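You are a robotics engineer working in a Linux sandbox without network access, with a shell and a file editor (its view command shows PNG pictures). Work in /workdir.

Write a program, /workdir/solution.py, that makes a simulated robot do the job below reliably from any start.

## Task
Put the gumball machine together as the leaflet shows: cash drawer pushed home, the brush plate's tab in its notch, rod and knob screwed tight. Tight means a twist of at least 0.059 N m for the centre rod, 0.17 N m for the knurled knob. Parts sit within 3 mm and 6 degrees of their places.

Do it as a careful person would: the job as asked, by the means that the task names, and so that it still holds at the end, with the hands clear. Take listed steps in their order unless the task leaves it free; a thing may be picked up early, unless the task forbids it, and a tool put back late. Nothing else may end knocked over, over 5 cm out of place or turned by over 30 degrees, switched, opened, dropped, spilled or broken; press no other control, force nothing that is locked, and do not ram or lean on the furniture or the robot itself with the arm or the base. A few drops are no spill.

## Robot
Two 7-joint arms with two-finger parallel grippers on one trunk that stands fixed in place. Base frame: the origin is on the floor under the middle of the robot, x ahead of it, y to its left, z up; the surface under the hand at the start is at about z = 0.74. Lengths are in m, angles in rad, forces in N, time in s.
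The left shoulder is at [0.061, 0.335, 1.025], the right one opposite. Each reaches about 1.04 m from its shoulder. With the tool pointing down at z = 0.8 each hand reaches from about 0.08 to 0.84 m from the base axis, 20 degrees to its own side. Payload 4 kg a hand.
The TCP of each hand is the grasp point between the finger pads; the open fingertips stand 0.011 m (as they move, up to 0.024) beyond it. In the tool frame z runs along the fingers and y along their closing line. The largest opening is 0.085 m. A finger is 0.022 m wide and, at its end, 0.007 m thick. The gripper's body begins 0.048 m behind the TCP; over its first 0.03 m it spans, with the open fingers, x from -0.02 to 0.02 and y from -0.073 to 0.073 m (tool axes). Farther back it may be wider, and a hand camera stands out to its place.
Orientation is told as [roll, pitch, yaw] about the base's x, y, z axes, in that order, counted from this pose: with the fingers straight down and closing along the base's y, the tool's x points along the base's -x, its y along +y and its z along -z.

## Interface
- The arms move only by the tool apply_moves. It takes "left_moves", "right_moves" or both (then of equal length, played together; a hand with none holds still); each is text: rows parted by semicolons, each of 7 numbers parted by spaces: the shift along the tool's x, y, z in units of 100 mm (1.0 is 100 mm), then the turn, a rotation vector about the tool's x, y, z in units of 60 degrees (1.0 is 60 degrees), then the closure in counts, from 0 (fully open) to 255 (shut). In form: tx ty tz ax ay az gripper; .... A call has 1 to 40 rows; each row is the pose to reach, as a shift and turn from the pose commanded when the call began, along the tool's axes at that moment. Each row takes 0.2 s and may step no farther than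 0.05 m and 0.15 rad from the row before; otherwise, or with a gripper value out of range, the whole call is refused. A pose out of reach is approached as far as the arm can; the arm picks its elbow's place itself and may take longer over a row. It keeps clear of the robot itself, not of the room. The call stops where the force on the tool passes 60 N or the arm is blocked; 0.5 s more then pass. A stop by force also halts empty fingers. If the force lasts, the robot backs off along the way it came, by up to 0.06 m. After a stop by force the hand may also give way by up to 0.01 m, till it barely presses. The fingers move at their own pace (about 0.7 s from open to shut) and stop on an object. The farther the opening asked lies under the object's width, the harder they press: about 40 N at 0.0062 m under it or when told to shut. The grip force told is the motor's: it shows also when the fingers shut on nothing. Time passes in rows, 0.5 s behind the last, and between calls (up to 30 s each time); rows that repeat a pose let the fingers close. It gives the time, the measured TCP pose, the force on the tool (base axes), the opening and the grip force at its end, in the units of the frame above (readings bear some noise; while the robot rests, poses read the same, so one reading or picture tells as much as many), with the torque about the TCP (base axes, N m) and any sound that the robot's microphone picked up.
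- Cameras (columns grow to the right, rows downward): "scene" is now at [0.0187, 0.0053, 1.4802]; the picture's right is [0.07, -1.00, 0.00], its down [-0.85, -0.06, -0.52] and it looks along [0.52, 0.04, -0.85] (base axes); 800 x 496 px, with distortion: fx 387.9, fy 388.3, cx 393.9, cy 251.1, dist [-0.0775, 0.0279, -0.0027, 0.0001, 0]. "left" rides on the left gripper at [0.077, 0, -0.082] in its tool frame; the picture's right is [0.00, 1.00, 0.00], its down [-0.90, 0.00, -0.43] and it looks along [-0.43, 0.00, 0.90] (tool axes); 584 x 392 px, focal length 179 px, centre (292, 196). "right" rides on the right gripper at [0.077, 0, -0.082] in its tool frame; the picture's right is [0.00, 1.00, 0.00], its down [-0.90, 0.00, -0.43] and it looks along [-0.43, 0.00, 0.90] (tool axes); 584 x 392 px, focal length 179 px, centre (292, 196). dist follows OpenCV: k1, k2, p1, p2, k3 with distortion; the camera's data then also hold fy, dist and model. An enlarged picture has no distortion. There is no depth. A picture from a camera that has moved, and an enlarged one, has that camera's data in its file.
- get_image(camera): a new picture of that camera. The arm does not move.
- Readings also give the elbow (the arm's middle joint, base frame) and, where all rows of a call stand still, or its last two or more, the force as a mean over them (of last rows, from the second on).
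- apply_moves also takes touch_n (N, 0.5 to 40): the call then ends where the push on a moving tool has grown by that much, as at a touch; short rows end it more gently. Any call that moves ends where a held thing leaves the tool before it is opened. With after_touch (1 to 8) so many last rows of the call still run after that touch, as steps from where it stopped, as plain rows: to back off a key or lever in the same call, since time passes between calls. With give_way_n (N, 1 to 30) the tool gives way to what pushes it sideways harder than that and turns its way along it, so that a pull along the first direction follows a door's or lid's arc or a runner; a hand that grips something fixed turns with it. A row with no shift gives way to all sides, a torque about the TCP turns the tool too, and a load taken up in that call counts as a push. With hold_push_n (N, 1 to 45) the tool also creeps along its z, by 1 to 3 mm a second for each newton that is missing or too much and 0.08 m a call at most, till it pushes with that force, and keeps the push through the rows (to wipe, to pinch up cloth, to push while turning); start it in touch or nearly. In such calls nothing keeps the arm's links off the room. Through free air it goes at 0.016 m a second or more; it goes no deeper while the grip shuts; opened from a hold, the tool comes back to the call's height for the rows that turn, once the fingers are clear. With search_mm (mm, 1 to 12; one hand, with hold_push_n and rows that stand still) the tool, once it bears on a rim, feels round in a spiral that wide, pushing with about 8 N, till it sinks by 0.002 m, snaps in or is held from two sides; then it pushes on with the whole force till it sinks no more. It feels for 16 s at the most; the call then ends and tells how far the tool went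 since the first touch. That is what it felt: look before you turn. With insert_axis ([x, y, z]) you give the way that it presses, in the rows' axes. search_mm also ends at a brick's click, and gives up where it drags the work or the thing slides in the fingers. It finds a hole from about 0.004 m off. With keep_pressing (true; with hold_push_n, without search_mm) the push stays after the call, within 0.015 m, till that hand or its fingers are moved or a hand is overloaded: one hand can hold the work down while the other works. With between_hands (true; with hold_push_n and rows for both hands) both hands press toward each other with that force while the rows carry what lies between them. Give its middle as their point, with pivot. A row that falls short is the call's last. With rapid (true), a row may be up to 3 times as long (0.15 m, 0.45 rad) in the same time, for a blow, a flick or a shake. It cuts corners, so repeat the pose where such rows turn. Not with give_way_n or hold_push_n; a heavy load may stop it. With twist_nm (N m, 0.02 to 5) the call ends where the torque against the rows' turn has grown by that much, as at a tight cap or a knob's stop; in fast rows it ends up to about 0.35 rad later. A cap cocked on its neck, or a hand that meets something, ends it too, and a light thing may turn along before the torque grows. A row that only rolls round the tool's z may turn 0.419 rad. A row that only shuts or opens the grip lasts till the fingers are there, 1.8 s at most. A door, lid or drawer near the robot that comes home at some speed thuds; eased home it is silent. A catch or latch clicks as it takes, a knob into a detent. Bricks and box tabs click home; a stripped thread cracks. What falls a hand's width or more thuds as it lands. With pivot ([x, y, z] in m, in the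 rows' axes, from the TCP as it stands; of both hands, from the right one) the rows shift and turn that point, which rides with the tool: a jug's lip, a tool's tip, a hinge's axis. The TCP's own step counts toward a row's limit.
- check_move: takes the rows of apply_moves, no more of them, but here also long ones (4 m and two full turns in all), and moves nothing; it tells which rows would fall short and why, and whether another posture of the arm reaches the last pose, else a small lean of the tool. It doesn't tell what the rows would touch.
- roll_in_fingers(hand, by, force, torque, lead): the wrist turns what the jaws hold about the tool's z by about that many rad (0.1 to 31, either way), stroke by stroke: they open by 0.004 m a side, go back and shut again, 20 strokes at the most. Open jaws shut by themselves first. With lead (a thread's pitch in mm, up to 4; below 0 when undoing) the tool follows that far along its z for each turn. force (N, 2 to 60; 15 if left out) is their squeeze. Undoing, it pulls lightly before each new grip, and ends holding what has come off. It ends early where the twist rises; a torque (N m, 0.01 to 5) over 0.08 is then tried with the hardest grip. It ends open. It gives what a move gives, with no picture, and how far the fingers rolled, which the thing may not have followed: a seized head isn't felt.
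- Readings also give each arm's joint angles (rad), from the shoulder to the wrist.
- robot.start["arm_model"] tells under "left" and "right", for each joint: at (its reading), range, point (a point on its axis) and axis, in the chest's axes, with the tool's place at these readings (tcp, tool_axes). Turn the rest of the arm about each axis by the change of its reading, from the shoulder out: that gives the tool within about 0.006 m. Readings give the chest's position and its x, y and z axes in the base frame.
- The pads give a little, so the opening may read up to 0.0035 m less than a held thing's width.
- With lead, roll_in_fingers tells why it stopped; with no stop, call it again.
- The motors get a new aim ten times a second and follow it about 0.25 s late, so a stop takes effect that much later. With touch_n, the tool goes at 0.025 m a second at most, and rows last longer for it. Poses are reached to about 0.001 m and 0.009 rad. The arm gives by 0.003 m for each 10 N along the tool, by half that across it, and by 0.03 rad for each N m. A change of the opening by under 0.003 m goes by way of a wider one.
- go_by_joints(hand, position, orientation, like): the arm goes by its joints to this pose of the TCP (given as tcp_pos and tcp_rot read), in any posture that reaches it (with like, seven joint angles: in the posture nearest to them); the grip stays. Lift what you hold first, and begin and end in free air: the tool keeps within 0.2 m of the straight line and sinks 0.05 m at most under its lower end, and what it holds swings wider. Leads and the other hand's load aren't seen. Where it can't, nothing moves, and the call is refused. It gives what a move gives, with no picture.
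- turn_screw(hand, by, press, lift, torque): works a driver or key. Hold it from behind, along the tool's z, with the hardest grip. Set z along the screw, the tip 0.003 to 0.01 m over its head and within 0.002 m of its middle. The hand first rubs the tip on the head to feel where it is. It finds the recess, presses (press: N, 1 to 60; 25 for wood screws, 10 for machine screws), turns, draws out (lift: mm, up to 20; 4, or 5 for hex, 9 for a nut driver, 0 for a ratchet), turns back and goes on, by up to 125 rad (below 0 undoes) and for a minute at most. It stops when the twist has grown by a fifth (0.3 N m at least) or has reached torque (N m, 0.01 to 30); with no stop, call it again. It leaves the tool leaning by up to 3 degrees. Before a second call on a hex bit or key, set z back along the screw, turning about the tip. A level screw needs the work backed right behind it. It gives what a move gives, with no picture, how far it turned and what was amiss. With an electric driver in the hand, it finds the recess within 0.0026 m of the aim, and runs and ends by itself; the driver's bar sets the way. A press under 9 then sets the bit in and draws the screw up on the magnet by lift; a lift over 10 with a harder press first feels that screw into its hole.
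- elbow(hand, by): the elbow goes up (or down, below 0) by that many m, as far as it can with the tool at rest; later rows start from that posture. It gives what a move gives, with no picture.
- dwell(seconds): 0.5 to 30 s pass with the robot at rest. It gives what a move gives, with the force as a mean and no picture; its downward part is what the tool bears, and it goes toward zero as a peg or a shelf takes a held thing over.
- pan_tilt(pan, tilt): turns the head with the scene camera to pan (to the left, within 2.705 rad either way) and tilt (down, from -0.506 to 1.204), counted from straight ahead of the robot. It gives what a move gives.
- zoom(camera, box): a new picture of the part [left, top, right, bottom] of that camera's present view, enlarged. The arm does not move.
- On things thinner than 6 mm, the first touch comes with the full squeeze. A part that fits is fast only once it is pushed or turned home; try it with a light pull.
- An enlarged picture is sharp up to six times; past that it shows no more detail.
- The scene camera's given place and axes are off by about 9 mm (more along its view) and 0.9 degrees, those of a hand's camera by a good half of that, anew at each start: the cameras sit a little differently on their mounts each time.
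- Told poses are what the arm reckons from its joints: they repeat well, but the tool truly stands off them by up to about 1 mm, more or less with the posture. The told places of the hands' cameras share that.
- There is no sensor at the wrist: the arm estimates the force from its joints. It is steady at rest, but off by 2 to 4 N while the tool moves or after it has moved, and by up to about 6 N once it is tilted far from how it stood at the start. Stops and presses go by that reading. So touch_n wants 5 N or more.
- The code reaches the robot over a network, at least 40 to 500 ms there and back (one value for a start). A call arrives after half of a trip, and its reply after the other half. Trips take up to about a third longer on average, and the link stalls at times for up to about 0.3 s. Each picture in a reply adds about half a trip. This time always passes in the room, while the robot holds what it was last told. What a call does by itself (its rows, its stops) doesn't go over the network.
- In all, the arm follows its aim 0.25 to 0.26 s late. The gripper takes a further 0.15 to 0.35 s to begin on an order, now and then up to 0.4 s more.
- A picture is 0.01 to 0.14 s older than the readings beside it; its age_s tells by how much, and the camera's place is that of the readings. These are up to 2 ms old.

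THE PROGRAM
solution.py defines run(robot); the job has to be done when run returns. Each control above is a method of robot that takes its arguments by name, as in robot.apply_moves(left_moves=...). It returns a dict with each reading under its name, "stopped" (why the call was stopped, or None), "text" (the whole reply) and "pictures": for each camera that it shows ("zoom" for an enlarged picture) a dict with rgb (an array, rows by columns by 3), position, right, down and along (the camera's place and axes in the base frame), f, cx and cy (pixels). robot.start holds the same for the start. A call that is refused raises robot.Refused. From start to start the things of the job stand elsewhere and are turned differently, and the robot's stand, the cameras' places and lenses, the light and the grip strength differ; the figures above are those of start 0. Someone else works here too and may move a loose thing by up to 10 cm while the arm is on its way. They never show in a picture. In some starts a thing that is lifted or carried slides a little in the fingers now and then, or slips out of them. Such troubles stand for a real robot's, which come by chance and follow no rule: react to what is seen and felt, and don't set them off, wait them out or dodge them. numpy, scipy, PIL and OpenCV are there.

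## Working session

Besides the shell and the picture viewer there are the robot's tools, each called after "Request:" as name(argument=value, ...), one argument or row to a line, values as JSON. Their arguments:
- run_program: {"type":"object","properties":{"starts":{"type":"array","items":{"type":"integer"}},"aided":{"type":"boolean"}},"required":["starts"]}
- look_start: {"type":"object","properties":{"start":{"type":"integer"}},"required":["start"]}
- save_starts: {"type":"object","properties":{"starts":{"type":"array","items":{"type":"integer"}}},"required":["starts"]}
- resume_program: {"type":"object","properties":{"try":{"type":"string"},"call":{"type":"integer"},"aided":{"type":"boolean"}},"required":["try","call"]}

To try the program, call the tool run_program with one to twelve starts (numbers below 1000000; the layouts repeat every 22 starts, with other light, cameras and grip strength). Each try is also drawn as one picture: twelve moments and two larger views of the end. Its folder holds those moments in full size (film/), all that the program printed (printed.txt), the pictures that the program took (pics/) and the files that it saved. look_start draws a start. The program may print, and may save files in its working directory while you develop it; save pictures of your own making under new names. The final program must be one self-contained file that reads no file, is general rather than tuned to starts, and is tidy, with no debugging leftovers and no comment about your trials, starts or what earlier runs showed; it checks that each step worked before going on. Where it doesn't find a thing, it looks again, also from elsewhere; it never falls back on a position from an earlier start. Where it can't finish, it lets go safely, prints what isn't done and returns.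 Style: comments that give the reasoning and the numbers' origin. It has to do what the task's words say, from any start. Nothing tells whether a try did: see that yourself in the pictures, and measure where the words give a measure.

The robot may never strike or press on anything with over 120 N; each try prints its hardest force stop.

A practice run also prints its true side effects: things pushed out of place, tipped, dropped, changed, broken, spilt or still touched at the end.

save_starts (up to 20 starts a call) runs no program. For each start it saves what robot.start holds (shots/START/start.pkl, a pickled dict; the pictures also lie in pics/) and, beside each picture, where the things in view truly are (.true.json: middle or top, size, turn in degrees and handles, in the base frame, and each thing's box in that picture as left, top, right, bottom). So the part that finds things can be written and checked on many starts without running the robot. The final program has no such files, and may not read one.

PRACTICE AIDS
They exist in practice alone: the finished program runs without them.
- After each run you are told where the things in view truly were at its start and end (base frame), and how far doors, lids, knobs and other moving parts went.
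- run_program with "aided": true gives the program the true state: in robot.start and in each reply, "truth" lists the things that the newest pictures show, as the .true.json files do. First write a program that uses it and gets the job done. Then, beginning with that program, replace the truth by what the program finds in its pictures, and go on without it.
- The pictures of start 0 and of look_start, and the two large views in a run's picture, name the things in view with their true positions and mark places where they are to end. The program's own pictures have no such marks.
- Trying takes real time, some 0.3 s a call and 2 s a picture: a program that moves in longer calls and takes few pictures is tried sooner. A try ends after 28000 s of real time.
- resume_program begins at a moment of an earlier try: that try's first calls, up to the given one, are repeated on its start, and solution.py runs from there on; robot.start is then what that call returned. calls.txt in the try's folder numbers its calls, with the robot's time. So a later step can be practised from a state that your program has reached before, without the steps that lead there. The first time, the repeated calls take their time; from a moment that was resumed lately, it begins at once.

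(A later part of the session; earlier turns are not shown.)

```bash
cd /workdir; ls; ls dev dev/src dev/src_021; wc -l dev/src/*; cat dev/mk.sh
```

```text
dev
pics
runs
shots
solution.py
src
start0
dev:
e1.py
e10.py
e11.py
e12.py
e2.py
e3.py
e4.py
e5.py
e6.py
e7.py
e8.py
e9.py
ed.py
g1.py
g2.py
g3.py
g4.py
g5.py
hook.py
kin.py
lay.py
lib0.py
lib1.py
lib2.py
lv.py
maps.pkl
meas.py
mk.sh
models.py
mos.py
p1.py
p2.py
src_021
t1.py
t2.py
t3.py
t4.py
t5.py
t6.py
t7.py
t8.py
t9.py
v1.py
v2.py
v3.py
v4.py
v5.py
vt.py
x1.py
x2.py
x3.py

dev/src_021:
s1_base.py
s2_shapes.py
s3_view.py
s4_find.py
s5_arm.py
s6_plan.py
s7_scout.py
s8_job.py
#!/bin/sh
cd /workdir; cat src/s?_*.py > solution.py; [ "$1" = final ] || cat dev/hook.py $1 >> solution.py; python3 -m pyflakes solution.py 2>/dev/null; python3 -c "import solution"; wc -l solution.pyls: cannot access 'dev/src': No such file or directory
wc: 'dev/src/*': No such file or directory
```

```bash
cd /workdir; wc -l src/*; cat src/s1_base.py src/s2_shapes.py
```

```text
   100 src/s1_base.py
   180 src/s2_shapes.py
   208 src/s3_view.py
   153 src/s4_find.py
   221 src/s5_arm.py
   441 src/s6_plan.py
   226 src/s7_scout.py
   402 src/s8_job.py
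  1931 total
"""Puts the gumball machine together.

The leaflet's order is drawer, wheel, brush plate, rod, globe, top ring, lid, knob.

Seeing:   every part is a small model of its edges. The scene camera finds the parts roughly.
          The hand cameras, whose mounts are first measured on a part, fit the edges to a few
          tenths of a millimetre: on the table, in the fingers and on the machine.
Planning: for each part a hand, a grip and a way are chosen that are in reach and clear of the
          other things. Where there is none, the part is first set down at a better place. The
          body is slid nearer if a hand could not work over it.
Mounting: parts go on by touch. Depth and a picture have to agree that a part is home before
          the next one is fetched.

Lengths are in m and angles in rad, but for the part models, which are in mm.
"""
from collections import namedtuple
from contextlib import suppress
from functools import cached_property
from itertools import product

import cv2
import numpy as np
from scipy.optimize import least_squares
from scipy.spatial.transform import Rotation

TABLE = 0.740       # height of the table top
MM = 0.001
UP = np.array([0.0, 0.0, 1.0])
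LEVEL = 0.045       # a part that leans less counts as level: under half of the 6 degrees allowed
TIPPED = 0.6        # one that leans more has tipped over
norm = np.linalg.norm


class Setback(Exception):
    """A step has failed, and may be tried again after a new look. lost: a thing whose place is no
    longer known. dropped: its last frame, if it may have fallen or tipped from there."""

    def __init__(self, text, lost=None, dropped=None):
        super().__init__(text)
        self.lost, self.dropped = lost, dropped


class GiveUp(Exception):
    """The job cannot go on."""


def wrap(angle, period=2 * np.pi):
    return (angle + period / 2) % period - period / 2


def unit(angle):
    """The level direction at this angle (or directions, at these angles)."""
    return np.stack([np.cos(angle), np.sin(angle), np.zeros_like(angle)], axis=-1)


def spin(rotvec):
    return cv2.Rodrigues(np.asarray(rotvec, float))[0]


def frame(origin, axes):
    result = np.eye(4)
    result[:3, :3], result[:3, 3] = axes, origin
    return result


def upright(xy, yaw=0.0, z=TABLE):
    """The frame of a part that stands level. Its origin is the middle of its foot."""
    return frame([xy[0], xy[1], z], spin(UP * yaw))


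def moved(pose, change):
    """The frame, shifted by change[:3] and turned about its origin by change[3:] (base axes)."""
    return frame(pose[:3, 3] + change[:3], spin(change[3:]) @ pose[:3, :3])


def turned(pose, point, rotvec):
    """The frame, turned about this point."""
    return frame(point, spin(rotvec)) @ frame(-point, np.eye(3)) @ pose


def put(pose, points):
    return points @ pose[:3, :3].T + pose[:3, 3]


def yaw_of(pose):
    return np.arctan2(pose[1, 0] - pose[0, 1], pose[0, 0] + pose[1, 1])


def lean_of(pose):
    return np.arccos(np.clip(pose[2, 2], -1, 1))


def apart(a, b):
    """The level distance between two frames."""
    return norm(a[:2, 3] - b[:2, 3])


def corners(x0, x1, y0, y1, z0, z1):
    return np.array(list(product((x0, x1), (y0, y1), (z0, z1))), float)


# ---------------------------------------------------------------- the parts

def arc(radius, z, first=0, last=360, step=3):
    """Points and directions of a level circle or a piece of one."""
    count = max(int(np.radians(last - first) * radius / step), (last - first) // 30, 2)
    angles = np.radians(first + (last - first) * (np.arange(count) + 0.5) / count)
    return np.c_[radius * unit(angles) + z * UP, unit(angles + np.pi / 2)]


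def line(*stops, step=3):
    """Points and directions of straight edges from stop to stop."""
    pieces = []
    for a, b in zip(np.array(stops, float), np.array(stops[1:], float)):
        count = max(2, int(norm(b - a) / step))
        along = (np.arange(count)[:, None] + 1) / (count + 1)
        pieces.append(np.c_[a + (b - a) * along, np.tile((b - a) / norm(b - a), (count, 1))])
    return np.vstack(pieces)


def oblong(x0, x1, y0, y1, z):
    return line((x0, y0, z), (x1, y0, z), (x1, y1, z), (x0, y1, z), (x0, y0, z))


def hexagon(radius, z):
    return line(*(radius * unit(np.radians(30 + 60 * np.arange(7.0))) + z * UP), step=1.5)


class Shape:
    """What a camera can see of a part, in the part's own frame.

    edges:  arcs and lines.
    walls:  (radius, bottom, top) of round walls, whose outline depends on the viewpoint.
    ball:   (radius, middle's height, bottom, top) of a round belly, likewise.
    tubes:  (inner radius, outer radius, bottom, top), and
    blocks: (x0, x1, y0, y1, bottom, top): the solids that hide edges behind them.
    period: the turn after which it looks the same; 0 for any turn.
    flip:   the x about which it looks nearly the same after half a turn, if any.
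    colour: its class in View.colours, and patch: (radius, height) of a disc that shows it.
    falls:  the leans in which it may come to lie after a fall, and can be stood up from.
    faint:  how clearly its edges show, if less than those of the others.
    """

    def __init__(self, edges, walls=(), ball=None, tubes=(), blocks=(), period=0.0,
                 flip=None, colour=None, patch=None, falls=(), faint=1.0):
        self.fixed, self.walls, self.ball = np.vstack(edges), walls, ball
        self.tubes, self.blocks, self.period = tubes, blocks, period
        self.flip, self.colour, self.patch, self.faint = flip, colour, patch, faint
        circle = unit(np.arange(16) * np.pi / 8)
        self.solids = [corners(*block) * MM for block in blocks]
        self.solids += [np.r_[r * circle + low * UP, r * circle + high * UP] * MM
                        for *_, r, low, high in (*tubes, *walls * bool(ball))]
        if ball:
            radius, middle, low, high = ball
            self.solids.append(np.vstack([np.sqrt(radius ** 2 - (z - middle) ** 2) * circle + z * UP
                                          for z in np.linspace(low, high, 10)]) * MM)
        self.hull = np.vstack(self.solids)
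        self.height = self.hull[:, 2].max()
        self.radius = norm(self.hull[:, :2], axis=1).max()
        self.middle = self.height / 2 * UP
        self.rests = [self.laid(spin([0, lean, 0])) for lean in (0, *falls)]
        # For planning, upright columns: middle x and y, half length and width, rounding, top.
        columns = [((x0 + x1) / 2, (y0 + y1) / 2, (x1 - x0) / 2, (y1 - y0) / 2, 0, top)
                   for x0, x1, y0, y1, _, top in blocks]
        columns += [(0, 0, 0, 0, r, top) for *_, r, _, top in (*tubes, *walls)]
        if ball:
            columns += [(0, 0, 0, 0, ball[0] * np.cos(a), ball[1] + ball[0] * np.sin(a + 0.35))
                        for a in (0, 0.35, 0.7)]
        self.columns = np.array(columns) * MM

    def laid(self, axes):
        """The part's frame when it rests with these axes on the ground, its middle over the origin."""
        return frame(-axes @ self.middle * [1, 1, 0] - (self.hull @ axes[2]).min() * UP, axes)

    def edges(self, pose, camera):
        """The points and directions (own frame, m) of the edges that the camera's place sees."""
        eye = (camera - pose[:3, 3]) @ pose[:3, :3] / MM
        found = [self.fixed]
        for radius, low, high in self.walls:
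            if norm(eye[:2]) > radius:
                for side in (-1, 1):
                    foot = radius * unit(np.arctan2(eye[1], eye[0])
                                         + side * np.arccos(radius / norm(eye[:2])))
                    found.append(line(foot + low * UP, foot + high * UP))
        if self.ball:
            radius, middle, low, high = self.ball
            sight = eye - middle * UP
            share = radius / norm(sight)
            axes = np.linalg.svd(sight[None])[2][[1, 2, 0]]
            ring = arc(radius * np.sqrt(1 - share ** 2), 0)
            ring = np.c_[ring[:, :3] @ axes + sight * share ** 2 + middle * UP, ring[:, 3:] @ axes]
            found.append(ring[(ring[:, 2] > low) & (ring[:, 2] < high)])
        found = np.vstack(found)
        rays = eye - found[:, :3]
        rays /= norm(rays, axis=1, keepdims=True)
        x, y, z = (found[:, None, :3] + rays[:, None] * np.geomspace(1.5, 130, 40)[:, None]).T
        r = np.hypot(x, y)
        skin = 0.4      # so that an edge isn't hidden by the solid that it belongs to
        hidden = np.zeros(x.shape, bool)
        for inner, outer, low, high in self.tubes:
            hidden |= ((r > inner + skin * (inner > 0)) & (r < outer - skin)
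                       & (z > low) & (z < high - skin))
        for x0, x1, y0, y1, low, high in self.blocks:
            hidden |= ((x > x0 + skin) & (x < x1 - skin) & (y > y0 + skin) & (y < y1 - skin)
                       & (z > low) & (z < high - skin))
        # An edge seen nearly end on is short in the picture, so its points are thinned out.
        crowded = np.arange(len(found)) * 0.618 % 1 > 1.5 * norm(np.cross(rays, found[:, 3:]), axis=1)
        found = found[~hidden.any(axis=0) & ~crowded]
        return found[:, :3] * MM, found[:, 3:]


# All sizes are measured in hand-camera pictures. Chrome sides mirror the table, so chrome parts
# are known mainly by their top edges.
SHAPES = dict(
    # The body's x points out of the drawer's slot, its -y to the notch and the coin handle.
    body=Shape([arc(48, 100.7), arc(42.6, 98.9),                                # chrome rim
                arc(37.3, 93.7, -80, 260),                                      # ledge, with the notch
                oblong(-49.5, 49.5, -49.5, 49.5, 77.3), oblong(-57.2, 57.2, -57.2, 57.2, 11),
                line((49.5, -26.5, 13), (49.5, -26.5, 36), (49.5, 26.5, 36), (49.5, 26.5, 13)),   # slot
                line((-28.7, -52.8, 34), (28.7, -52.8, 34), (28.7, -52.8, 75.7),
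                     (-28.7, -52.8, 75.7), (-28.7, -52.8, 34)),                 # coin plate
                oblong(-18.6, 18.6, -69.5, -62, 57.5)],                         # coin handle
               tubes=[(37.3, 48, 77, 94), (42.7, 48, 94, 100)],
               blocks=[(-57.5, 57.5, -57.5, 57.5, 0, 11), (-49.5, 49.5, -49.5, 49.5, 0, 77),
                       (-18.6, 18.6, -69.5, -62, 47, 57)],
               period=2 * np.pi, colour='red', patch=(55, 45)),
    # The drawer's x points to its handle.
    drawer=Shape([line((25.8, -24.7, 21.6), (-50, -24.7, 21.6)), line((25.8, 24.7, 21.6), (-50, 24.7, 21.6)),
                  line((-52, -22.7, 20), (-52, 22.7, 20)),
                  line((25.8, -22.1, 21.6), (-48, -22.1, 21.6), (-48, 22.1, 21.6), (25.8, 22.1, 21.6)),
                  line((25.8, -24.7, 0), (-52, -24.7, 0), (-52, 24.7, 0), (25.8, 24.7, 0)),
                  oblong(25.8, 28.3, -27.8, 27.8, 24.9),
                  line((28.3, -27.8, 24.9), (28.3, -27.8, 0), (28.3, 27.8, 0), (28.3, 27.8, 24.9)),
                  line((28.3, -6, 20.4), (51, -6, 20.4), (51, 6, 20.4), (28.3, 6, 20.4))],
                 blocks=[(-52, 25.8, -24.7, 24.7, 0, 21), (25.8, 28.3, -27.8, 27.8, 0, 24.9),
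                         (28.3, 52, -6, 6, 4, 20)],
                 period=2 * np.pi, flip=-12, colour='black', patch=(27, 12)),
    wheel=Shape([arc(36.55, 11), arc(36.55, 0), arc(12, 25.5), arc(7.4, 25.5)],
                tubes=[(0, 36.5, 0, 11), (7.4, 12, 11, 25.5)], colour='white', patch=(35, 11)),
    # The plate's -y points to its tab.
    plate=Shape([arc(36.4, 3, -80, 260), arc(32.2, 3, -18, 198), arc(16.5, 14.1), arc(12.4, 14.1),
                 line((-5.3, -36, 3), (-5.3, -42, 3), (5.3, -42, 3), (5.3, -36, 3)),
                 line((17, -6.1, 3), (30, -10.8, 3)), line((-17, -6.1, 3), (-30, -10.8, 3))],
                tubes=[(32.3, 36.4, 0, 3), (12.4, 16.5, 0, 14)],
                period=2 * np.pi, colour='pale', patch=(35, 3)),
    rod=Shape([arc(2, 135, step=0.6), hexagon(6.85, 106), hexagon(6.85, 0),
               *(line(6.85 * unit(a), 6.85 * unit(a) + 106 * UP, step=4) for a in np.radians(30 + 60 * np.arange(6)))],
              walls=[(3, 107, 134)], tubes=[(0, 6.1, 0, 106), (0, 3, 106, 135)],
              period=np.pi / 3, colour='other', patch=(30, 60), falls=[np.pi / 2]),
    block=Shape([oblong(-35, 35, -30, 30, 11.7), oblong(-35, 35, -30, 30, 0)],
                blocks=[(-35, 35, -30, 30, 0, 11.7)], period=np.pi, colour='wood', patch=(32, 12)),
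    # A globe that has tipped over rests on its belly and the rim of its neck.
    globe=Shape([arc(26.1, 111.5), arc(23, 113), arc(39, 0.3)],
                walls=[(41.5, 0, 8), (26.1, 100, 113)], ball=(57.7, 47.8, 8, 98),
                colour='glass', patch=(52, 48), falls=[2.16], faint=0.8),
    ring=Shape([arc(29.8, 13), arc(29.8, 0), arc(21.9, 13), arc(12, 13), arc(8.1, 13)],
               walls=[(29.8, 0, 13)], tubes=[(22, 29.8, 0, 13)], colour='black', patch=(29, 10)),
    lid=Shape([arc(33.9, 5.9), arc(33.9, 0), arc(11, 26), arc(3.6, 26)],
              tubes=[(0, 34, 0, 6), (0, 29, 6, 11), (0, 21, 11, 15), (0, 11, 15, 26)],
              colour='red', patch=(33, 8)),
    knob=Shape([arc(12.28, 4.1), arc(12.28, 14.1), arc(10.45, 16.9), arc(8, 0), arc(3.15, 0, step=1)],
               walls=[(12.28, 4.1, 14.1)], tubes=[(0, 8, 0, 4.6), (0, 12.3, 4.1, 14.1), (0, 10.5, 13.6, 17.3)],
               colour='pale', patch=(11, 16), falls=[np.pi / 2, np.pi]))
# What still shows of a part once it is in the machine.
MOUNTED = dict(
    SHAPES,
    drawer=Shape([oblong(25.8, 28.3, -27.8, 27.8, 24.9),
                  line((28.3, -27.8, 24.9), (28.3, -27.8, 0), (28.3, 27.8, 0), (28.3, 27.8, 24.9)),
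                  line((28.3, -6, 20.4), (51, -6, 20.4), (51, 6, 20.4), (28.3, 6, 20.4))],
                 blocks=[(25.8, 28.3, -27.8, 27.8, 0, 24.9), (28.3, 52, -6, 6, 4, 20)], period=2 * np.pi),
    wheel=Shape([arc(36.55, 11), arc(12, 25.5), arc(7.4, 25.5)],
                tubes=[(7.4, 12, 11, 25.5), (37.3, 48, 0, 16), (42.7, 48, 16, 22)]),
    rod=Shape([arc(2, 135, step=0.6), hexagon(6.85, 106)], walls=[(3, 107, 134)],
              tubes=[(0, 6.1, 0, 106), (0, 3, 106, 135)], period=np.pi / 3))
# The top of the body's coin handle, and the air on both sides of it.
HANDLE, FLANKS = (Shape([line((x0, y, 57.5), (x1, y, 57.5)) for x0, x1 in spans for y in (-64, -66, -68)],
                        tubes=SHAPES['body'].tubes, blocks=SHAPES['body'].blocks[:2])
                  for spans in ([(-17, 17)], [(-34, -22), (22, 34)]))
PEG = 0.012     # the rod stands this high on its block
```

```bash
cd /workdir; cat src/s3_view.py src/s4_find.py
```

```text
# ---------------------------------------------------------------- pictures

def ramp(value, low, high):
    return np.clip((value - low) / (high - low), 0, 1)


def camera_of(picture):
    return frame(picture['position'], np.array([picture['right'], picture['down'], picture['along']]).T)


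def zoom_box(picture, camera, points):
    """The part of a camera's whole picture that shows these points, at most six times enlarged."""
    size = np.array(picture['rgb'].shape[1::-1])
    local = put(np.linalg.inv(camera), points)
    pixels = local[:, :2] / np.maximum(local[:, 2:], 0.02) * picture['f'] + [picture['cx'], picture['cy']]
    low, high = np.clip([pixels.min(axis=0), pixels.max(axis=0)], 0, size)
    extent = size * np.clip(((high - low) / size).max(), 1 / 6, 1)
    corner = np.clip((low + high - extent) / 2, 0, size - extent)
    return [int(value) for value in (*corner, *(corner + extent))]


class View:
    """A picture without distortion. mount corrects the told frame of its camera: a shift and a
    turn, both in the camera's axes."""

    def __init__(self, picture, told, mount):
        self.rgb, self.told, self.focal = picture['rgb'], told, picture['f']
        self.centre = np.array([picture['cx'], picture['cy']]) - 0.5
        self.size = np.array(self.rgb.shape[1::-1])
        self.hidden = self.fingers = np.zeros(self.rgb.shape[:2], np.uint8)
        self.fields = {}
        self.remount(mount)

    def remount(self, mount):
        camera = self.told @ frame(mount[:3], spin(mount[3:]))
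        self.eye, self.axes = camera[:3, 3], camera[:3, :3]

    def pixels(self, points):
        local = (points - self.eye) @ self.axes
        return local[..., :2] / np.maximum(local[..., 2:], 0.005) * self.focal + self.centre

    def scale(self, pose, points):
        """Pixels for each metre, at these points of a part."""
        middle = put(pose, points.sum(axis=0) / max(len(points), 1))
        return self.focal / max((middle - self.eye) @ self.axes[:, 2], 0.04)

    def inside(self, pixels):
        return ((pixels > 2) & (pixels < self.size - 3)).all(axis=-1)

    def sample(self, image, pixels):
        """The image's values at these pixels; 0 outside it."""
        u, v = np.moveaxis(np.rint(np.clip(pixels, 0, self.size - 1)).astype(int), -1, 0)
        return image[v, u] * self.inside(pixels)

    def outline(self, pose, solids, margin=2):
        """A mask of what these convex solids cover."""
        mask = np.zeros_like(self.hidden)
        for solid in solids:
            hull = cv2.convexHull(np.clip(self.pixels(put(pose, solid)), -2e4, 2e4).astype(np.int32))
            cv2.fillConvexPoly(mask, hull, 1)
        return cv2.dilate(mask, np.ones((2 * margin + 1,) * 2, np.uint8))

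    def hide(self, things):
        """From now on, these things (name: frame) and the fingers are left out of account."""
        self.hidden = self.fingers.copy()
        for name, pose in things.items():
            self.hidden |= self.outline(pose, SHAPES[name].solids)

    def focus(self, pose, things):
        """Hides what stands before this frame. The globe can be seen through."""
        eye = upright(self.eye)
        self.hide({name: other for name, other in things.items()
                   if name != 'globe' and apart(other, pose) > 0.03 and apart(other, eye) < apart(pose, eye)})

    @cached_property
    def channels(self):
        """Light and two hues. Logarithms make contrasts independent of the light. Red counts
        double: glass and chrome differ from the green table by little else."""
        red, green, blue = np.log(self.rgb.astype(np.float32) + 16).transpose(2, 0, 1)
        return np.dstack([(red + green + blue) / 3, 2 * (red - green), blue - green])

    @cached_property
    def colours(self):
        """How much each pixel belongs to each class of colour, from 0 to 1. All is taken against
        the table's own colour, which takes out the light and the camera's cast."""
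        smooth = cv2.GaussianBlur(self.channels, (0, 0), 1.2)
        greenness = -smooth[..., 1] / 2 - smooth[..., 2]
        table = np.median(smooth[greenness > 0.7 * np.percentile(greenness, 97)], axis=0)
        light, red, blue = (smooth - table).transpose(2, 0, 1)
        red = red / 2
        other = ramp(np.hypot(red, blue), 0.06, 0.14)
        pale = other * ramp(-red, -0.75, -0.6) * ramp(blue, -0.1, 0.0)
        return dict(other=other, pale=pale, glass=ramp(red + blue, 0.03, 0.12),
                    red=ramp(red, 0.8, 1.0),
                    wood=ramp(red, 0.4, 0.5) * ramp(-blue, 0.0, 0.1) * ramp(-red, -1.1, -0.9),
                    black=pale * ramp(-light, 0.3, 0.6),
                    white=pale * ramp(light, 0.05, 0.25))

    def field(self, blur):
        """The edges at this scale, as complex numbers: the size tells how clear an edge is (0 to
        1), the phase is twice its normal's angle, so it doesn't matter which side is lighter."""
        blur = 2 ** (round(2 * np.log2(max(blur, 1))) / 2)
        if blur not in self.fields:
            smooth = cv2.GaussianBlur(self.channels, (0, 0), blur)
            gx, gy = (cv2.Sobel(smooth, -1, i, 1 - i, scale=blur / 8) for i in (1, 0))
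            xx, yy, xy = (gx * gx).sum(axis=2), (gy * gy).sum(axis=2), (gx * gy).sum(axis=2)
            peak = cv2.dilate(xx + yy, np.ones((2 * int(blur) + 1,) * 2, np.uint8))
            grain = 3 * np.median((xx + yy)[::4, ::4]) + 0.012 ** 2
            self.fields[blur] = (xx - yy + 2j * xy) / (peak + grain)
        return self.fields[blur]

    def project(self, shape, pose):
        """The shape's visible edge points (own frame), their pixels and the edges' normals."""
        points, directions = shape.edges(pose, self.eye)
        pixels = self.pixels(put(pose, points))
        along = self.pixels(put(pose, points + 1e-4 * directions)) - pixels
        normals = along[:, ::-1] * [1, -1] / (norm(along, axis=1, keepdims=True) + 1e-9)
        return points, pixels, normals

    def search(self, shape, poses, shifts, step):
        """The best of these frames with any of these shifts, which lie a step apart."""
        best, field = (-np.inf, poses[0]), None
        for pose in poses:
            points, _, normals = self.project(shape, pose)
            if field is None:
                field = self.field(0.7 * step * self.scale(pose, points))
            pixels = self.pixels(put(pose, points) + shifts[:, None])
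            clear = (self.sample(field, pixels) * (normals @ [1, -1j]) ** 2).real
            score = ((clear - 0.2) * self.sample(1 - self.hidden, pixels)).sum(axis=1)
            if score.max() > best[0]:
                best = (score.max(), moved(pose, np.r_[shifts[score.argmax()], 0, 0, 0]))
        return best[1]

    def clearness(self, shape, pose):
        """For each edge point of the shape: how clear its edge is, and whether it is in sight."""
        points, pixels, normals = self.project(shape, pose)
        shown = self.sample(1 - self.hidden, pixels)
        field = self.field(0.5 * MM * self.scale(pose, points))
        return (self.sample(field, pixels) * (normals @ [1, -1j]) ** 2).real * shown, shown

    def match(self, shape, pose):
        """How clearly the picture shows the shape's edges there, and what share of them it could
        show; both from 0 to 1."""
        clear, shown = self.clearness(shape, pose)
        return clear.sum() / max(shown.sum(), 12) / shape.faint, shown.mean()

    def evidence(self, shape, pose):
        """An edge that shows speaks for the frame, one that should and doesn't against it."""
        clear, shown = self.clearness(shape, pose)
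        return (clear - 0.25 * shown).sum()

    def snap(self, shape, pose, reach):
        """For the shape's edge points, the clearest edges within reach: points, pixels, normals."""
        points, pixels, normals = self.project(shape, pose)
        keep = self.sample(1 - self.hidden, pixels) > 0
        points, pixels, normals = points[keep], pixels[keep], normals[keep]
        if not len(points):
            return points, pixels, normals
        reach = max(reach * self.scale(pose, points), 1.5)
        across = np.arange(-np.ceil(reach) - 1.5, np.ceil(reach) + 1.6, 0.5)
        profile = 0
        for along in (-3, -1.5, 0, 1.5, 3):
            grid = ((pixels + along * normals[:, ::-1] * [1, -1])[:, None]
                    + across[:, None] * normals[:, None]).astype(np.float32)
            profile = profile + cv2.remap(self.channels, grid[..., 0], grid[..., 1], cv2.INTER_LINEAR,
                                          borderMode=cv2.BORDER_REPLICATE) / 5
        slope = norm(profile[:, 4:] + profile[:, 3:-1] - profile[:, 1:-3] - profile[:, :-4], axis=2)
        across = across[2:-2]
        left, middle, right = slope[:, :-2], slope[:, 1:-1], slope[:, 2:]
        peaks = np.sqrt(middle) * ((middle >= left) & (middle > right) & (middle > 0.03))
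        peaks *= np.exp(-(across[1:-1] / reach) ** 2)
        pick = np.arange(len(points)), peaks.argmax(axis=1)
        bend = np.minimum(left[pick] - 2 * middle[pick] + right[pick], -1e-6)
        offset = across[1:-1][pick[1]] + 0.25 * (left[pick] - right[pick]) / bend
        keep = peaks[pick] > 0
        return points[keep], (pixels + offset[:, None] * normals)[keep], normals[keep]

    def misses(self, pose, snapped):
        """By how many mm the shape's edges miss the snapped ones."""
        points, pixels, normals = snapped
        miss = ((self.pixels(put(pose, points)) - pixels) * normals).sum(axis=1)
        return miss / (self.scale(pose, points) * MM)

    def fit(self, shape, pose, freedom, reaches=(2.5, 1.5, 0.8, 0.6)):
        """The frame that lays the shape's edges on the picture's. freedom: the directions, as rows
        of shift and turn, in which it may change."""
        # Unknowns of like size: 1 is a mm, or a turn that moves the part's rim by about that.
        freedom = np.asarray(freedom, float) * [MM, MM, MM, 0.02, 0.02, 0.02]
        for reach in reaches:
            snapped = self.snap(shape, pose, reach * MM)
            if len(snapped[0]) < 8:
                break
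            change = solve(lambda x: self.misses(moved(pose, x @ freedom), snapped),
                           len(freedom), reach / 3)
            pose = moved(pose, change @ freedom)
        return pose


def solve(misses, count, tolerance):
    """Least squares from zero, with little weight on misses far over the tolerance. A weak pull
    toward zero keeps unknowns at rest that the picture doesn't tell."""
    return least_squares(lambda x: np.r_[misses(x), 0.03 * x], np.zeros(count), loss='cauchy',
                         f_scale=tolerance, xtol=1e-4, ftol=1e-5, max_nfev=30).x


SLIDE, TURN, LIFT, LEAN = np.eye(6)[[0, 1]], np.eye(6)[[5]], np.eye(6)[[2]], np.eye(6)[[3, 4]]


# ---------------------------------------------------------------- finding things

CELL = 0.004
CELLS = np.stack(np.meshgrid(np.arange(0.1, 1.3, CELL), np.arange(-0.9, 0.9, CELL), [TABLE],
                             indexing='ij'), axis=-1)[:, :, 0]


def lookup(chart, points):
    """The values that a chart over CELLS has under these points."""
    index = np.rint((points[..., :2] - CELLS[0, 0, :2]) / CELL).astype(int)
    index = np.clip(index, 0, np.array(chart.shape) - 1)
    return chart[index[..., 0], index[..., 1]]


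def disc(radius):
    size = 2 * round(radius / CELL) + 1
    return cv2.getStructuringElement(cv2.MORPH_ELLIPSE, (size, size))


def depth_in(mask):
    """How far each cell lies inside the mask; below 0 outside."""
    inner, outer = (cv2.distanceTransform(m.astype(np.uint8), cv2.DIST_L2, 5) for m in (mask, ~mask))
    return (inner - outer) * CELL


class Table:
    """Charts of the table, from a picture of the scene camera.

    top:  how far a cell lies inside the free table top.
    room: how far it is from anything tall. Whatever ends the view of the green top (leaflet,
          cartons, wall) counts as tall, and so does all that is behind it.
    backdrop: the top with its notches closed, for a part not yet found may have cut those.
    """

    def __init__(self, view, parts):
        pixels = view.pixels(CELLS)
        green = view.sample(view.colours['other'] < 0.5, pixels).astype(np.uint8)
        count, labels = cv2.connectedComponents(cv2.morphologyEx(green, cv2.MORPH_OPEN, disc(0.008)))
        if count < 2:
            raise GiveUp('the table is not in sight')
        green = labels == 1 + np.bincount(labels[labels > 0] - 1).argmax()
        hull = cv2.fillConvexPoly(np.zeros(green.shape, np.uint8),
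                                  cv2.convexHull(cv2.findNonZero(green.astype(np.uint8))), 1) > 0
        offset = (CELLS - view.eye)[..., :2]
        distance = norm(offset, axis=2)
        ray = np.rint((np.arctan2(offset[..., 1], offset[..., 0]) + np.pi) / 0.012).astype(int)
        far = np.full(ray.max() + 1, distance[green].min() + 0.1)
        np.maximum.at(far, ray[green], distance[green])
        # Where a part ends the view, the table goes on as far as on both sides of it.
        covered = sum((view.outline(pose, SHAPES[name].solids, 6) for name, pose in parts.items()),
                      view.fingers) > 0
        cut = view.sample(covered, pixels) & (abs(distance - far[ray]) < 0.01)
        clear = np.setdiff1d(np.arange(len(far)), ray[cut])
        for i in np.unique(ray[cut]):
            after = np.searchsorted(clear, i)
            far[i] = max(far[i], far[clear[max(after - 1, 0):after + 1]].min())
        low = distance <= far[ray]
        for name, pose in parts.items():
            low |= norm((CELLS - pose[:3, 3])[..., :2], axis=2) < SHAPES[name].radius
        self.top, self.room = depth_in(hull & low), depth_in(low)
        self.backdrop = cv2.morphologyEx((self.top > 0.006).astype(np.uint8), cv2.MORPH_CLOSE, disc(0.1))


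def steps(span, step):
    return np.arange(-round(span / step), round(span / step) + 1) * step


def settle_on(view, shape, pose, span, turn=0.1, lift=0.0):
    """The frame of a part that is known to within span, turn and lift. Its lean stays."""
    period, radius = shape.period, shape.radius
    if abs(pose[2, 2]) < np.cos(TIPPED):
        period, radius = 2 * np.pi, max(radius, shape.height / 2)
    for step in sorted({max(min(span / 6, radius / 4), 1.5 * MM), 1.5 * MM}, reverse=True):
        poses = [turned(pose, put(pose, shape.middle), t * UP) for t in steps(min(period / 2, turn), step / radius)]
        shifts = np.array(list(product(steps(span, step), steps(span, step), steps(lift, 0.004))))
        pose = view.search(shape, poses, shifts, step)
        span, turn = 1.4 * step, 1.4 * step / radius
    return view.fit(shape, pose, np.r_[SLIDE, TURN[:period > 0], LIFT[:lift > 0]])


def loosened(view, shape, pose):
    """The frame with any height and lean, if the picture speaks for that: the part may rest on
    something, or be caught on its way down."""
    middle = put(pose, shape.middle)
    leans = [np.zeros(3), *(lean * unit(way) for lean in steps(0.4, 0.1)[5:] for way in np.arange(12) * np.pi / 6)]
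    ray = (view.eye - middle) / (view.eye - middle)[2]
    shifts = np.array([[x, y, 0] + z * ray for x, y, z in
                       product(steps(0.003, 0.0015), steps(0.003, 0.0015), steps(0.008, 0.004) + 0.004)])
    starts = (pose, view.search(shape, [turned(pose, middle, lean) for lean in leans], shifts, 0.0015))
    free = max((view.fit(shape, start, np.eye(6)) for start in starts), key=lambda free: view.evidence(shape, free))
    differs = free[:3, 2] @ pose[:3, 2] < np.cos(LEVEL) or put(free, shape.middle)[2] - middle[2] > 0.002
    return free if differs and view.evidence(shape, free) > 1.1 * max(view.evidence(shape, pose), 0) + 2 else pose


def locate(view, shape, guess, span, lift=0.0):
    """The frame of a part whose turn is unknown."""
    pose = settle_on(view, shape, guess, span, np.inf)
    poses = [pose]
    if shape.flip:
        poses.append(pose @ upright((2 * shape.flip * MM, 0), np.pi, 0))
    if shape.flip or lift:
        poses = [settle_on(view, shape, pose, 0.005, lift=lift) for pose in poses]
    return max(poses, key=lambda pose: view.evidence(shape, pose))


def locate_fallen(view, shape, ground, span):
    """The frame of a part that lies in an unknown way on about this piece of ground."""
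    return max((loosened(view, shape, locate(view, shape, ground @ rest, span)) for rest in shape.rests),
               key=lambda pose: view.evidence(shape, pose))


def turned_to_fit(view, shape, pose):
    """The frame with its turn searched anew: a small thing like the plate's tab only counts once
    the place is exact."""
    turns = steps(shape.period / 2, 1.5 * MM / shape.radius)
    pose = view.search(shape, [pose @ upright((0, 0), turn, 0) for turn in turns], np.zeros((1, 3)), 1.5 * MM)
    return view.fit(shape, pose, np.r_[SLIDE, TURN])


def front_of(view, body):
    """The body's frame with its four sides told apart, or None if the view doesn't tell. Seen from
    above, the chrome coin handle stands out before the table, which shows on both its flanks."""
    chrome = view.colours['other'] * (1 - view.colours['red'])
    sides, signs = [body @ upright((0, 0), i * np.pi / 2, 0) for i in range(4)], np.full(4, np.nan)
    for i, side in enumerate(sides):
        handle, flanks = (view.project(shape, side)[1] for shape in (HANDLE, FLANKS))
        if view.sample(1 - view.fingers, handle).sum() > 10:
            signs[i] = view.sample(chrome, handle).mean() - view.sample(chrome, flanks).sum() / max(len(flanks), 5)
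    likely, possible = np.flatnonzero(signs > 0.55), np.flatnonzero(~(signs < 0.2))
    return next((sides[found[0]] for found in (likely, possible) if len(found) == 1), None)


def candidates(view, name, table, rest):
    """Frames where the picture may show this part resting so, with their matches. Patches of the
    part's colour and size are proposed, and the edges decide."""
    shape = SHAPES[name]
    radius, height = np.array(shape.patch) * MM
    height = put(rest, height * UP)[2]
    raised = CELLS + height * UP
    behind = view.eye + (raised - view.eye) * (view.eye[2] - TABLE) / (view.eye[2] - TABLE - height)
    colour = view.sample(view.colours[shape.colour] * (1 - view.hidden), view.pixels(raised))
    colour = (colour * lookup(table.backdrop, behind)).astype(np.float32)
    inner, outer = (cv2.filter2D(colour, -1, disc(r) / disc(r).sum()) for r in (radius, 1.6 * radius))
    score = cv2.GaussianBlur(inner - 0.6 * outer, (0, 0), 1)
    peaks = np.argwhere((score == cv2.dilate(score, disc(0.7 * radius)))
                        & (score > max(0.3 * score.max(), 0.05)))
    found = []
    for i, j in sorted(peaks, key=lambda at: -score[at[0], at[1]])[:3 if shape.period else 7]:
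        span = 0.036 if name == 'rod' else max(0.5 * shape.radius, 0.01)
        pose = locate(view, shape, upright(CELLS[i, j]) @ rest, span)
        found.append((view.match(shape, pose)[0], pose))
    return found
```

```bash
cd /workdir; cat src/s5_arm.py
```

```text
# ---------------------------------------------------------------- the arms
# A hand's pose is (x, y, z, heading, tilt, cant). With no tilt and cant the fingers point down,
# and the heading is the way from the TCP to the hand's camera. A tilt swings the fingers toward
# the camera's side, a cant sideways. Changing the heading alone keeps a held part level.

UPPER_ARM, FOREARM, HAND = 0.4208, 0.3143, 0.3095   # from the arm's model
STRETCH = 0.718                                     # shoulder to wrist; the straight arm has 0.735


def tool_frame(pose):
    c, s = np.cos(pose[3]), np.sin(pose[3])
    return frame(pose[:3], np.array([[c, s, 0], [s, -c, 0], [0, 0, -1]]) @ spin([pose[5], pose[4], 0]))


def pose_of(tool, heading):
    """The pose of this tool frame, with its heading within half a turn of the given one."""
    heading += wrap(np.arctan2(tool[1, 0] + tool[0, 1], tool[0, 0] - tool[1, 1]) - heading)
    level = tool_frame([0, 0, 0, heading, 0, 0])
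    cant, tilt, _ = Rotation.from_matrix(level[:3, :3].T @ tool[:3, :3]).as_rotvec()
    return np.r_[tool[:3, 3], heading, tilt, cant]


def shifted(pose, shift):
    return np.r_[pose[:3] + shift, pose[3:]]


def backed(pose, distance):
    """The pose, drawn back along the fingers."""
    return shifted(pose, -distance * tool_frame(pose)[:3, 2])


def look_pose(point, heading, tilt, height):
    """The pose, this high over the point, whose camera has the point clear of the fingers:
    0.27 rad from their direction."""
    camera = 0.077 * np.array([np.cos(tilt), np.sin(tilt)]) + 0.082 * np.array([-np.sin(tilt), np.cos(tilt)])
    ahead = camera[0] + (height + camera[1]) * np.tan(tilt - 0.27)
    return np.r_[point - ahead * unit(heading) + height * UP, heading, tilt, 0]


def between(a, b, step, turn):
    """Even steps from pose a to pose b, without a."""
    count = max(1, int(np.ceil(max(norm((b - a)[:3]) / step, norm((b - a)[3:]) / turn))))
    return [a + (b - a) * (i + 1) / count for i in range(count)]


def fingertip(opening):
    """How far the fingertips stand beyond the TCP. They swing on links 57 mm long."""
    return np.sqrt(0.05715 ** 2 - (opening / 2 - 0.0055) ** 2) - 0.0324


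def finger_solids(opening):
    """What of the hand its camera sees: pads, fingers, links and palm, in the tool's frame."""
    half, tip = opening / 2 / MM, fingertip(opening) / MM
    right = [corners(-12, 12, half - 0.3, half + 8, tip - 38, tip + 0.5),
             corners(-14, 14, half + 5, half + 19, tip - 60, tip - 17),
             np.r_[corners(-20, 20, half - 1, half + 32, tip - 44, tip - 42), corners(-20, 20, 5, 75, -62, -58)]]
    return [solid * MM for solid in (*right, *(solid * [1, -1, 1] for solid in right),
                                     corners(-38, 38, -40, 40, -85, -48))]


def hand_lumps(opening):
    """The hand as lumps (x, y, z, level radius, half height) in the tool's frame."""
    half, tip = opening / 2 / MM, fingertip(opening) / MM
    right = [(6, half + 4, tip - 6, 7), (-6, half + 4, tip - 6, 7), (0, half + 8, tip - 28, 13),
             (0, half + 14, tip - 55, 20), (0, 53, -58, 21), (0, 22, -68, 21), (52, 22, -150, 26)]
    middle = [(0, 0, -116, 39), (0, 0, -170, 48), (0, 0, -240, 50),     # palm and wrist
              (90, 0, -94, 20), (62, 0, -95, 16), (-38, 0, -98, 18)]    # camera, bracket, plug
    lumps = np.array(right + [(x, -y, z, r) for x, y, z, r in right] + middle) * MM
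    return lumps[:, [0, 1, 2, 3, 3]]


class Arm:
    """One arm, its hand and the hand's camera."""

    def __init__(self, robot, side):
        self.robot, self.side = robot, side
        self.sign = 1 if side == 'left' else -1
        self.shoulder = np.array([0.061, 0.335 * self.sign, 1.025])
        # High, and out of the scene camera's view and the other arm's way.
        self.parking = np.array([0.67, 0.32 * self.sign, 1.24, 0, 0.7, 0])
        self.read(robot.start)
        self.pose = self.real       # as commanded
        self.closure = 0
        self.whole_picture = robot.start['pictures'][side]
        self.camera = np.linalg.inv(self.tool) @ camera_of(self.whole_picture)
        self.mount = np.zeros(6)
        self.calibrated = False
        self.load = None            # the name of the part in the fingers,
        self.held = None            # and its frame in the tool's
        self.exit = []              # the poses that lead out of a tight place

    def read(self, reply):
        turn = Rotation.from_euler('xyz', reply[self.side + '_tcp_rot']).as_matrix()
        self.tool = frame(reply[self.side + '_tcp_pos'], turn @ np.diag([-1.0, 1, -1]))
        self.opening = reply[self.side + '_opening']
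        # The last joint is mid-range when the camera is on the far side, so it tells the winding.
        self.real = pose_of(self.tool, self.azimuth(self.tool[:3, 3])
                            - self.sign * reply[self.side + '_joint angles'][6])

    def azimuth(self, point):
        return np.arctan2(point[1] - self.shoulder[1], point[0] - self.shoulder[0])

    def pose_for(self, part, held):
        """The pose that brings a part, held so, to this frame."""
        return pose_of(part @ np.linalg.inv(held), self.azimuth(part[:3, 3]))

    def wrist(self, pose):
        """The wrist as seen from the shoulder, and the least and greatest level distance that it
        can have at its height. Nearer in, the upper arm would stand upright and flip over."""
        wrist = backed(pose, HAND)[:3] - self.shoulder
        least = UPPER_ARM * np.sin(0.2) + np.sqrt(max(
            FOREARM ** 2 - (UPPER_ARM * np.cos(0.2) - wrist[2]) ** 2, 0.2 ** 2))
        return wrist, least, np.sqrt(max(STRETCH ** 2 - wrist[2] ** 2, least ** 2))

    def reaches(self, pose):
        """Whether the arm takes this pose with some way left in every joint."""
        wrist, least, most = self.wrist(pose)
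        azimuth = np.arctan2(wrist[1], wrist[0])
        if not least - MM <= norm(wrist[:2]) <= most + MM or abs(pose[3] - azimuth) > 2.55:
            return False
        slope = np.arctan2(wrist[2], norm(wrist[:2])) - np.arccos(
            (FOREARM ** 2 + wrist @ wrist - UPPER_ARM ** 2) / (2 * FOREARM * norm(wrist)))
        forearm = np.cos(slope) * unit(azimuth) + np.sin(slope) * UP
        return 0.3 < np.arccos(np.clip(forearm @ tool_frame(pose)[:3, 2], -1, 1)) < 1.95

    def in_reach(self, pose):
        """The pose, shifted toward the shoulder or away from it as far as the reach demands."""
        wrist, least, most = self.wrist(pose)
        distance = norm(wrist[:2])
        return shifted(pose, wrist * [1, 1, 0] * (np.clip(distance, least, most) / distance - 1))

    def play(self, poses, **options):
        """One row for each pose. Returns why the arm stopped short, or None."""
        while poses:
            # A call has 40 rows at most, and its turns stay under half a turn to be unambiguous.
            count = next((i for i, pose in enumerate(poses[:40]) if abs(pose[3] - self.pose[3]) > 2.8), 40)
            batch, poses = poses[:count], poses[count:]
            back = np.linalg.inv(tool_frame(self.pose))
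            rows = []
            for pose in batch:
                change = back @ tool_frame(pose)
                row = np.r_[change[:3, 3] * 10, Rotation.from_matrix(change[:3, :3]).as_rotvec() * 3 / np.pi]
                rows.append(' '.join(f'{value:.5f}' for value in row) + f' {self.closure}')
            reply = self.robot.apply_moves(**{self.side + '_moves': ';'.join(rows)}, **options)
            self.read(reply)
            stopped, off = reply['stopped'], self.real - batch[-1]
            # After a stop or a push, the commanded pose has followed the hand.
            self.pose = self.real if stopped or 'hold_push_n' in options else batch[-1]
            # Dragging the body bends the arm by nearly 1 cm; more than that is a fault.
            if 'hold_push_n' not in options and (norm(off[:3]) > 0.015 or norm(off[3:]) > 0.08):
                stopped = stopped or 'it fell short'
            if self.load and 'left the tool' in (stopped or ''):
                self.read(self.robot.dwell(seconds=1))      # the fingers close on what is left
            if self.load and self.opening < GRIPS[self.load].width / 3:
                name, self.load = self.load, None
                raise Setback(f'the {name} has slipped out of the fingers', name, self.tool @ self.held)
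            if stopped:
                return stopped
        return None

    def move(self, *goals, speed=0.15, touch=None):
        """Goes straight from goal to goal. With touch (N), returns whether it met something."""
        poses = [self.pose]
        for goal in goals:
            poses += between(poses[-1], goal, speed * 0.2, 0.13)
        stopped = self.play(poses[1:], **({'touch_n': touch} if touch else {}))
        if stopped and not touch:
            raise Setback(f'the {self.side} arm was stopped: {stopped}')
        return bool(stopped)

    def leave(self):
        """Backs out of a tight place."""
        way, self.exit = self.exit, []
        self.move(*way, speed=0.08)

    def press(self, poses, force, **options):
        """Plays these poses while it pushes straight down."""
        down = [round(float(value), 4) for value in -self.tool[2, :3]]
        self.play(poses, hold_push_n=force, insert_axis=down, **options)

    def set_fingers(self, opening):
        """A count of closure is 0.335 mm."""
        self.closure = int(np.clip(round((0.0853 - opening) / 0.000335), 0, 255))
        self.play([self.pose])

    def release(self, opening):
        self.load = None
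        self.set_fingers(opening)

    def roll(self, angle, torque):
        """Screws with the fingers. Returns how far they turned, and whether the twist was reached."""
        self.load = None
        reply = self.robot.roll_in_fingers(hand=self.side, by=angle, force=15, torque=torque,
                                           lead=float(np.copysign(PITCH / MM, angle)))
        self.read(reply)
        self.pose = self.real
        self.closure = int(np.clip(round((0.0853 - self.opening) / 0.000335), 0, 255))
        return reply['fingers rolled'], 'twist' in (reply['stopped'] or '')

    def view(self, points):
        """An enlarged picture of these points. The camera's frame is taken from the hand's at
        rest, so that what is measured in it goes with the poses that the hand is sent to."""
        self.read(self.robot.dwell(seconds=0.5))
        told = self.tool @ self.camera
        box = zoom_box(self.whole_picture, told @ frame(self.mount[:3], spin(self.mount[3:])), points)
        view = View(self.robot.zoom(camera=self.side, box=box)['pictures']['zoom'], told, self.mount)
        view.hidden = view.fingers = view.outline(self.tool, finger_solids(self.opening))
        return view

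    def shadow(self, view, tool):
        """A mask of what the held part hides in a view, with the tool at this frame."""
        return view.outline(tool @ self.held, SHAPES[self.load].solids if self.load != 'globe' else [])

    def would_see(self, pose, shape, place):
        """The share of a shape's edges that would show past fingers and load from this pose."""
        tool = tool_frame(pose)
        view = View(self.whole_picture, tool @ self.camera, self.mount)
        view.hidden = view.outline(tool, finger_solids(self.opening)) | self.shadow(view, tool)
        return view.sample(1 - view.hidden, view.project(shape, place)[1]).mean()
```

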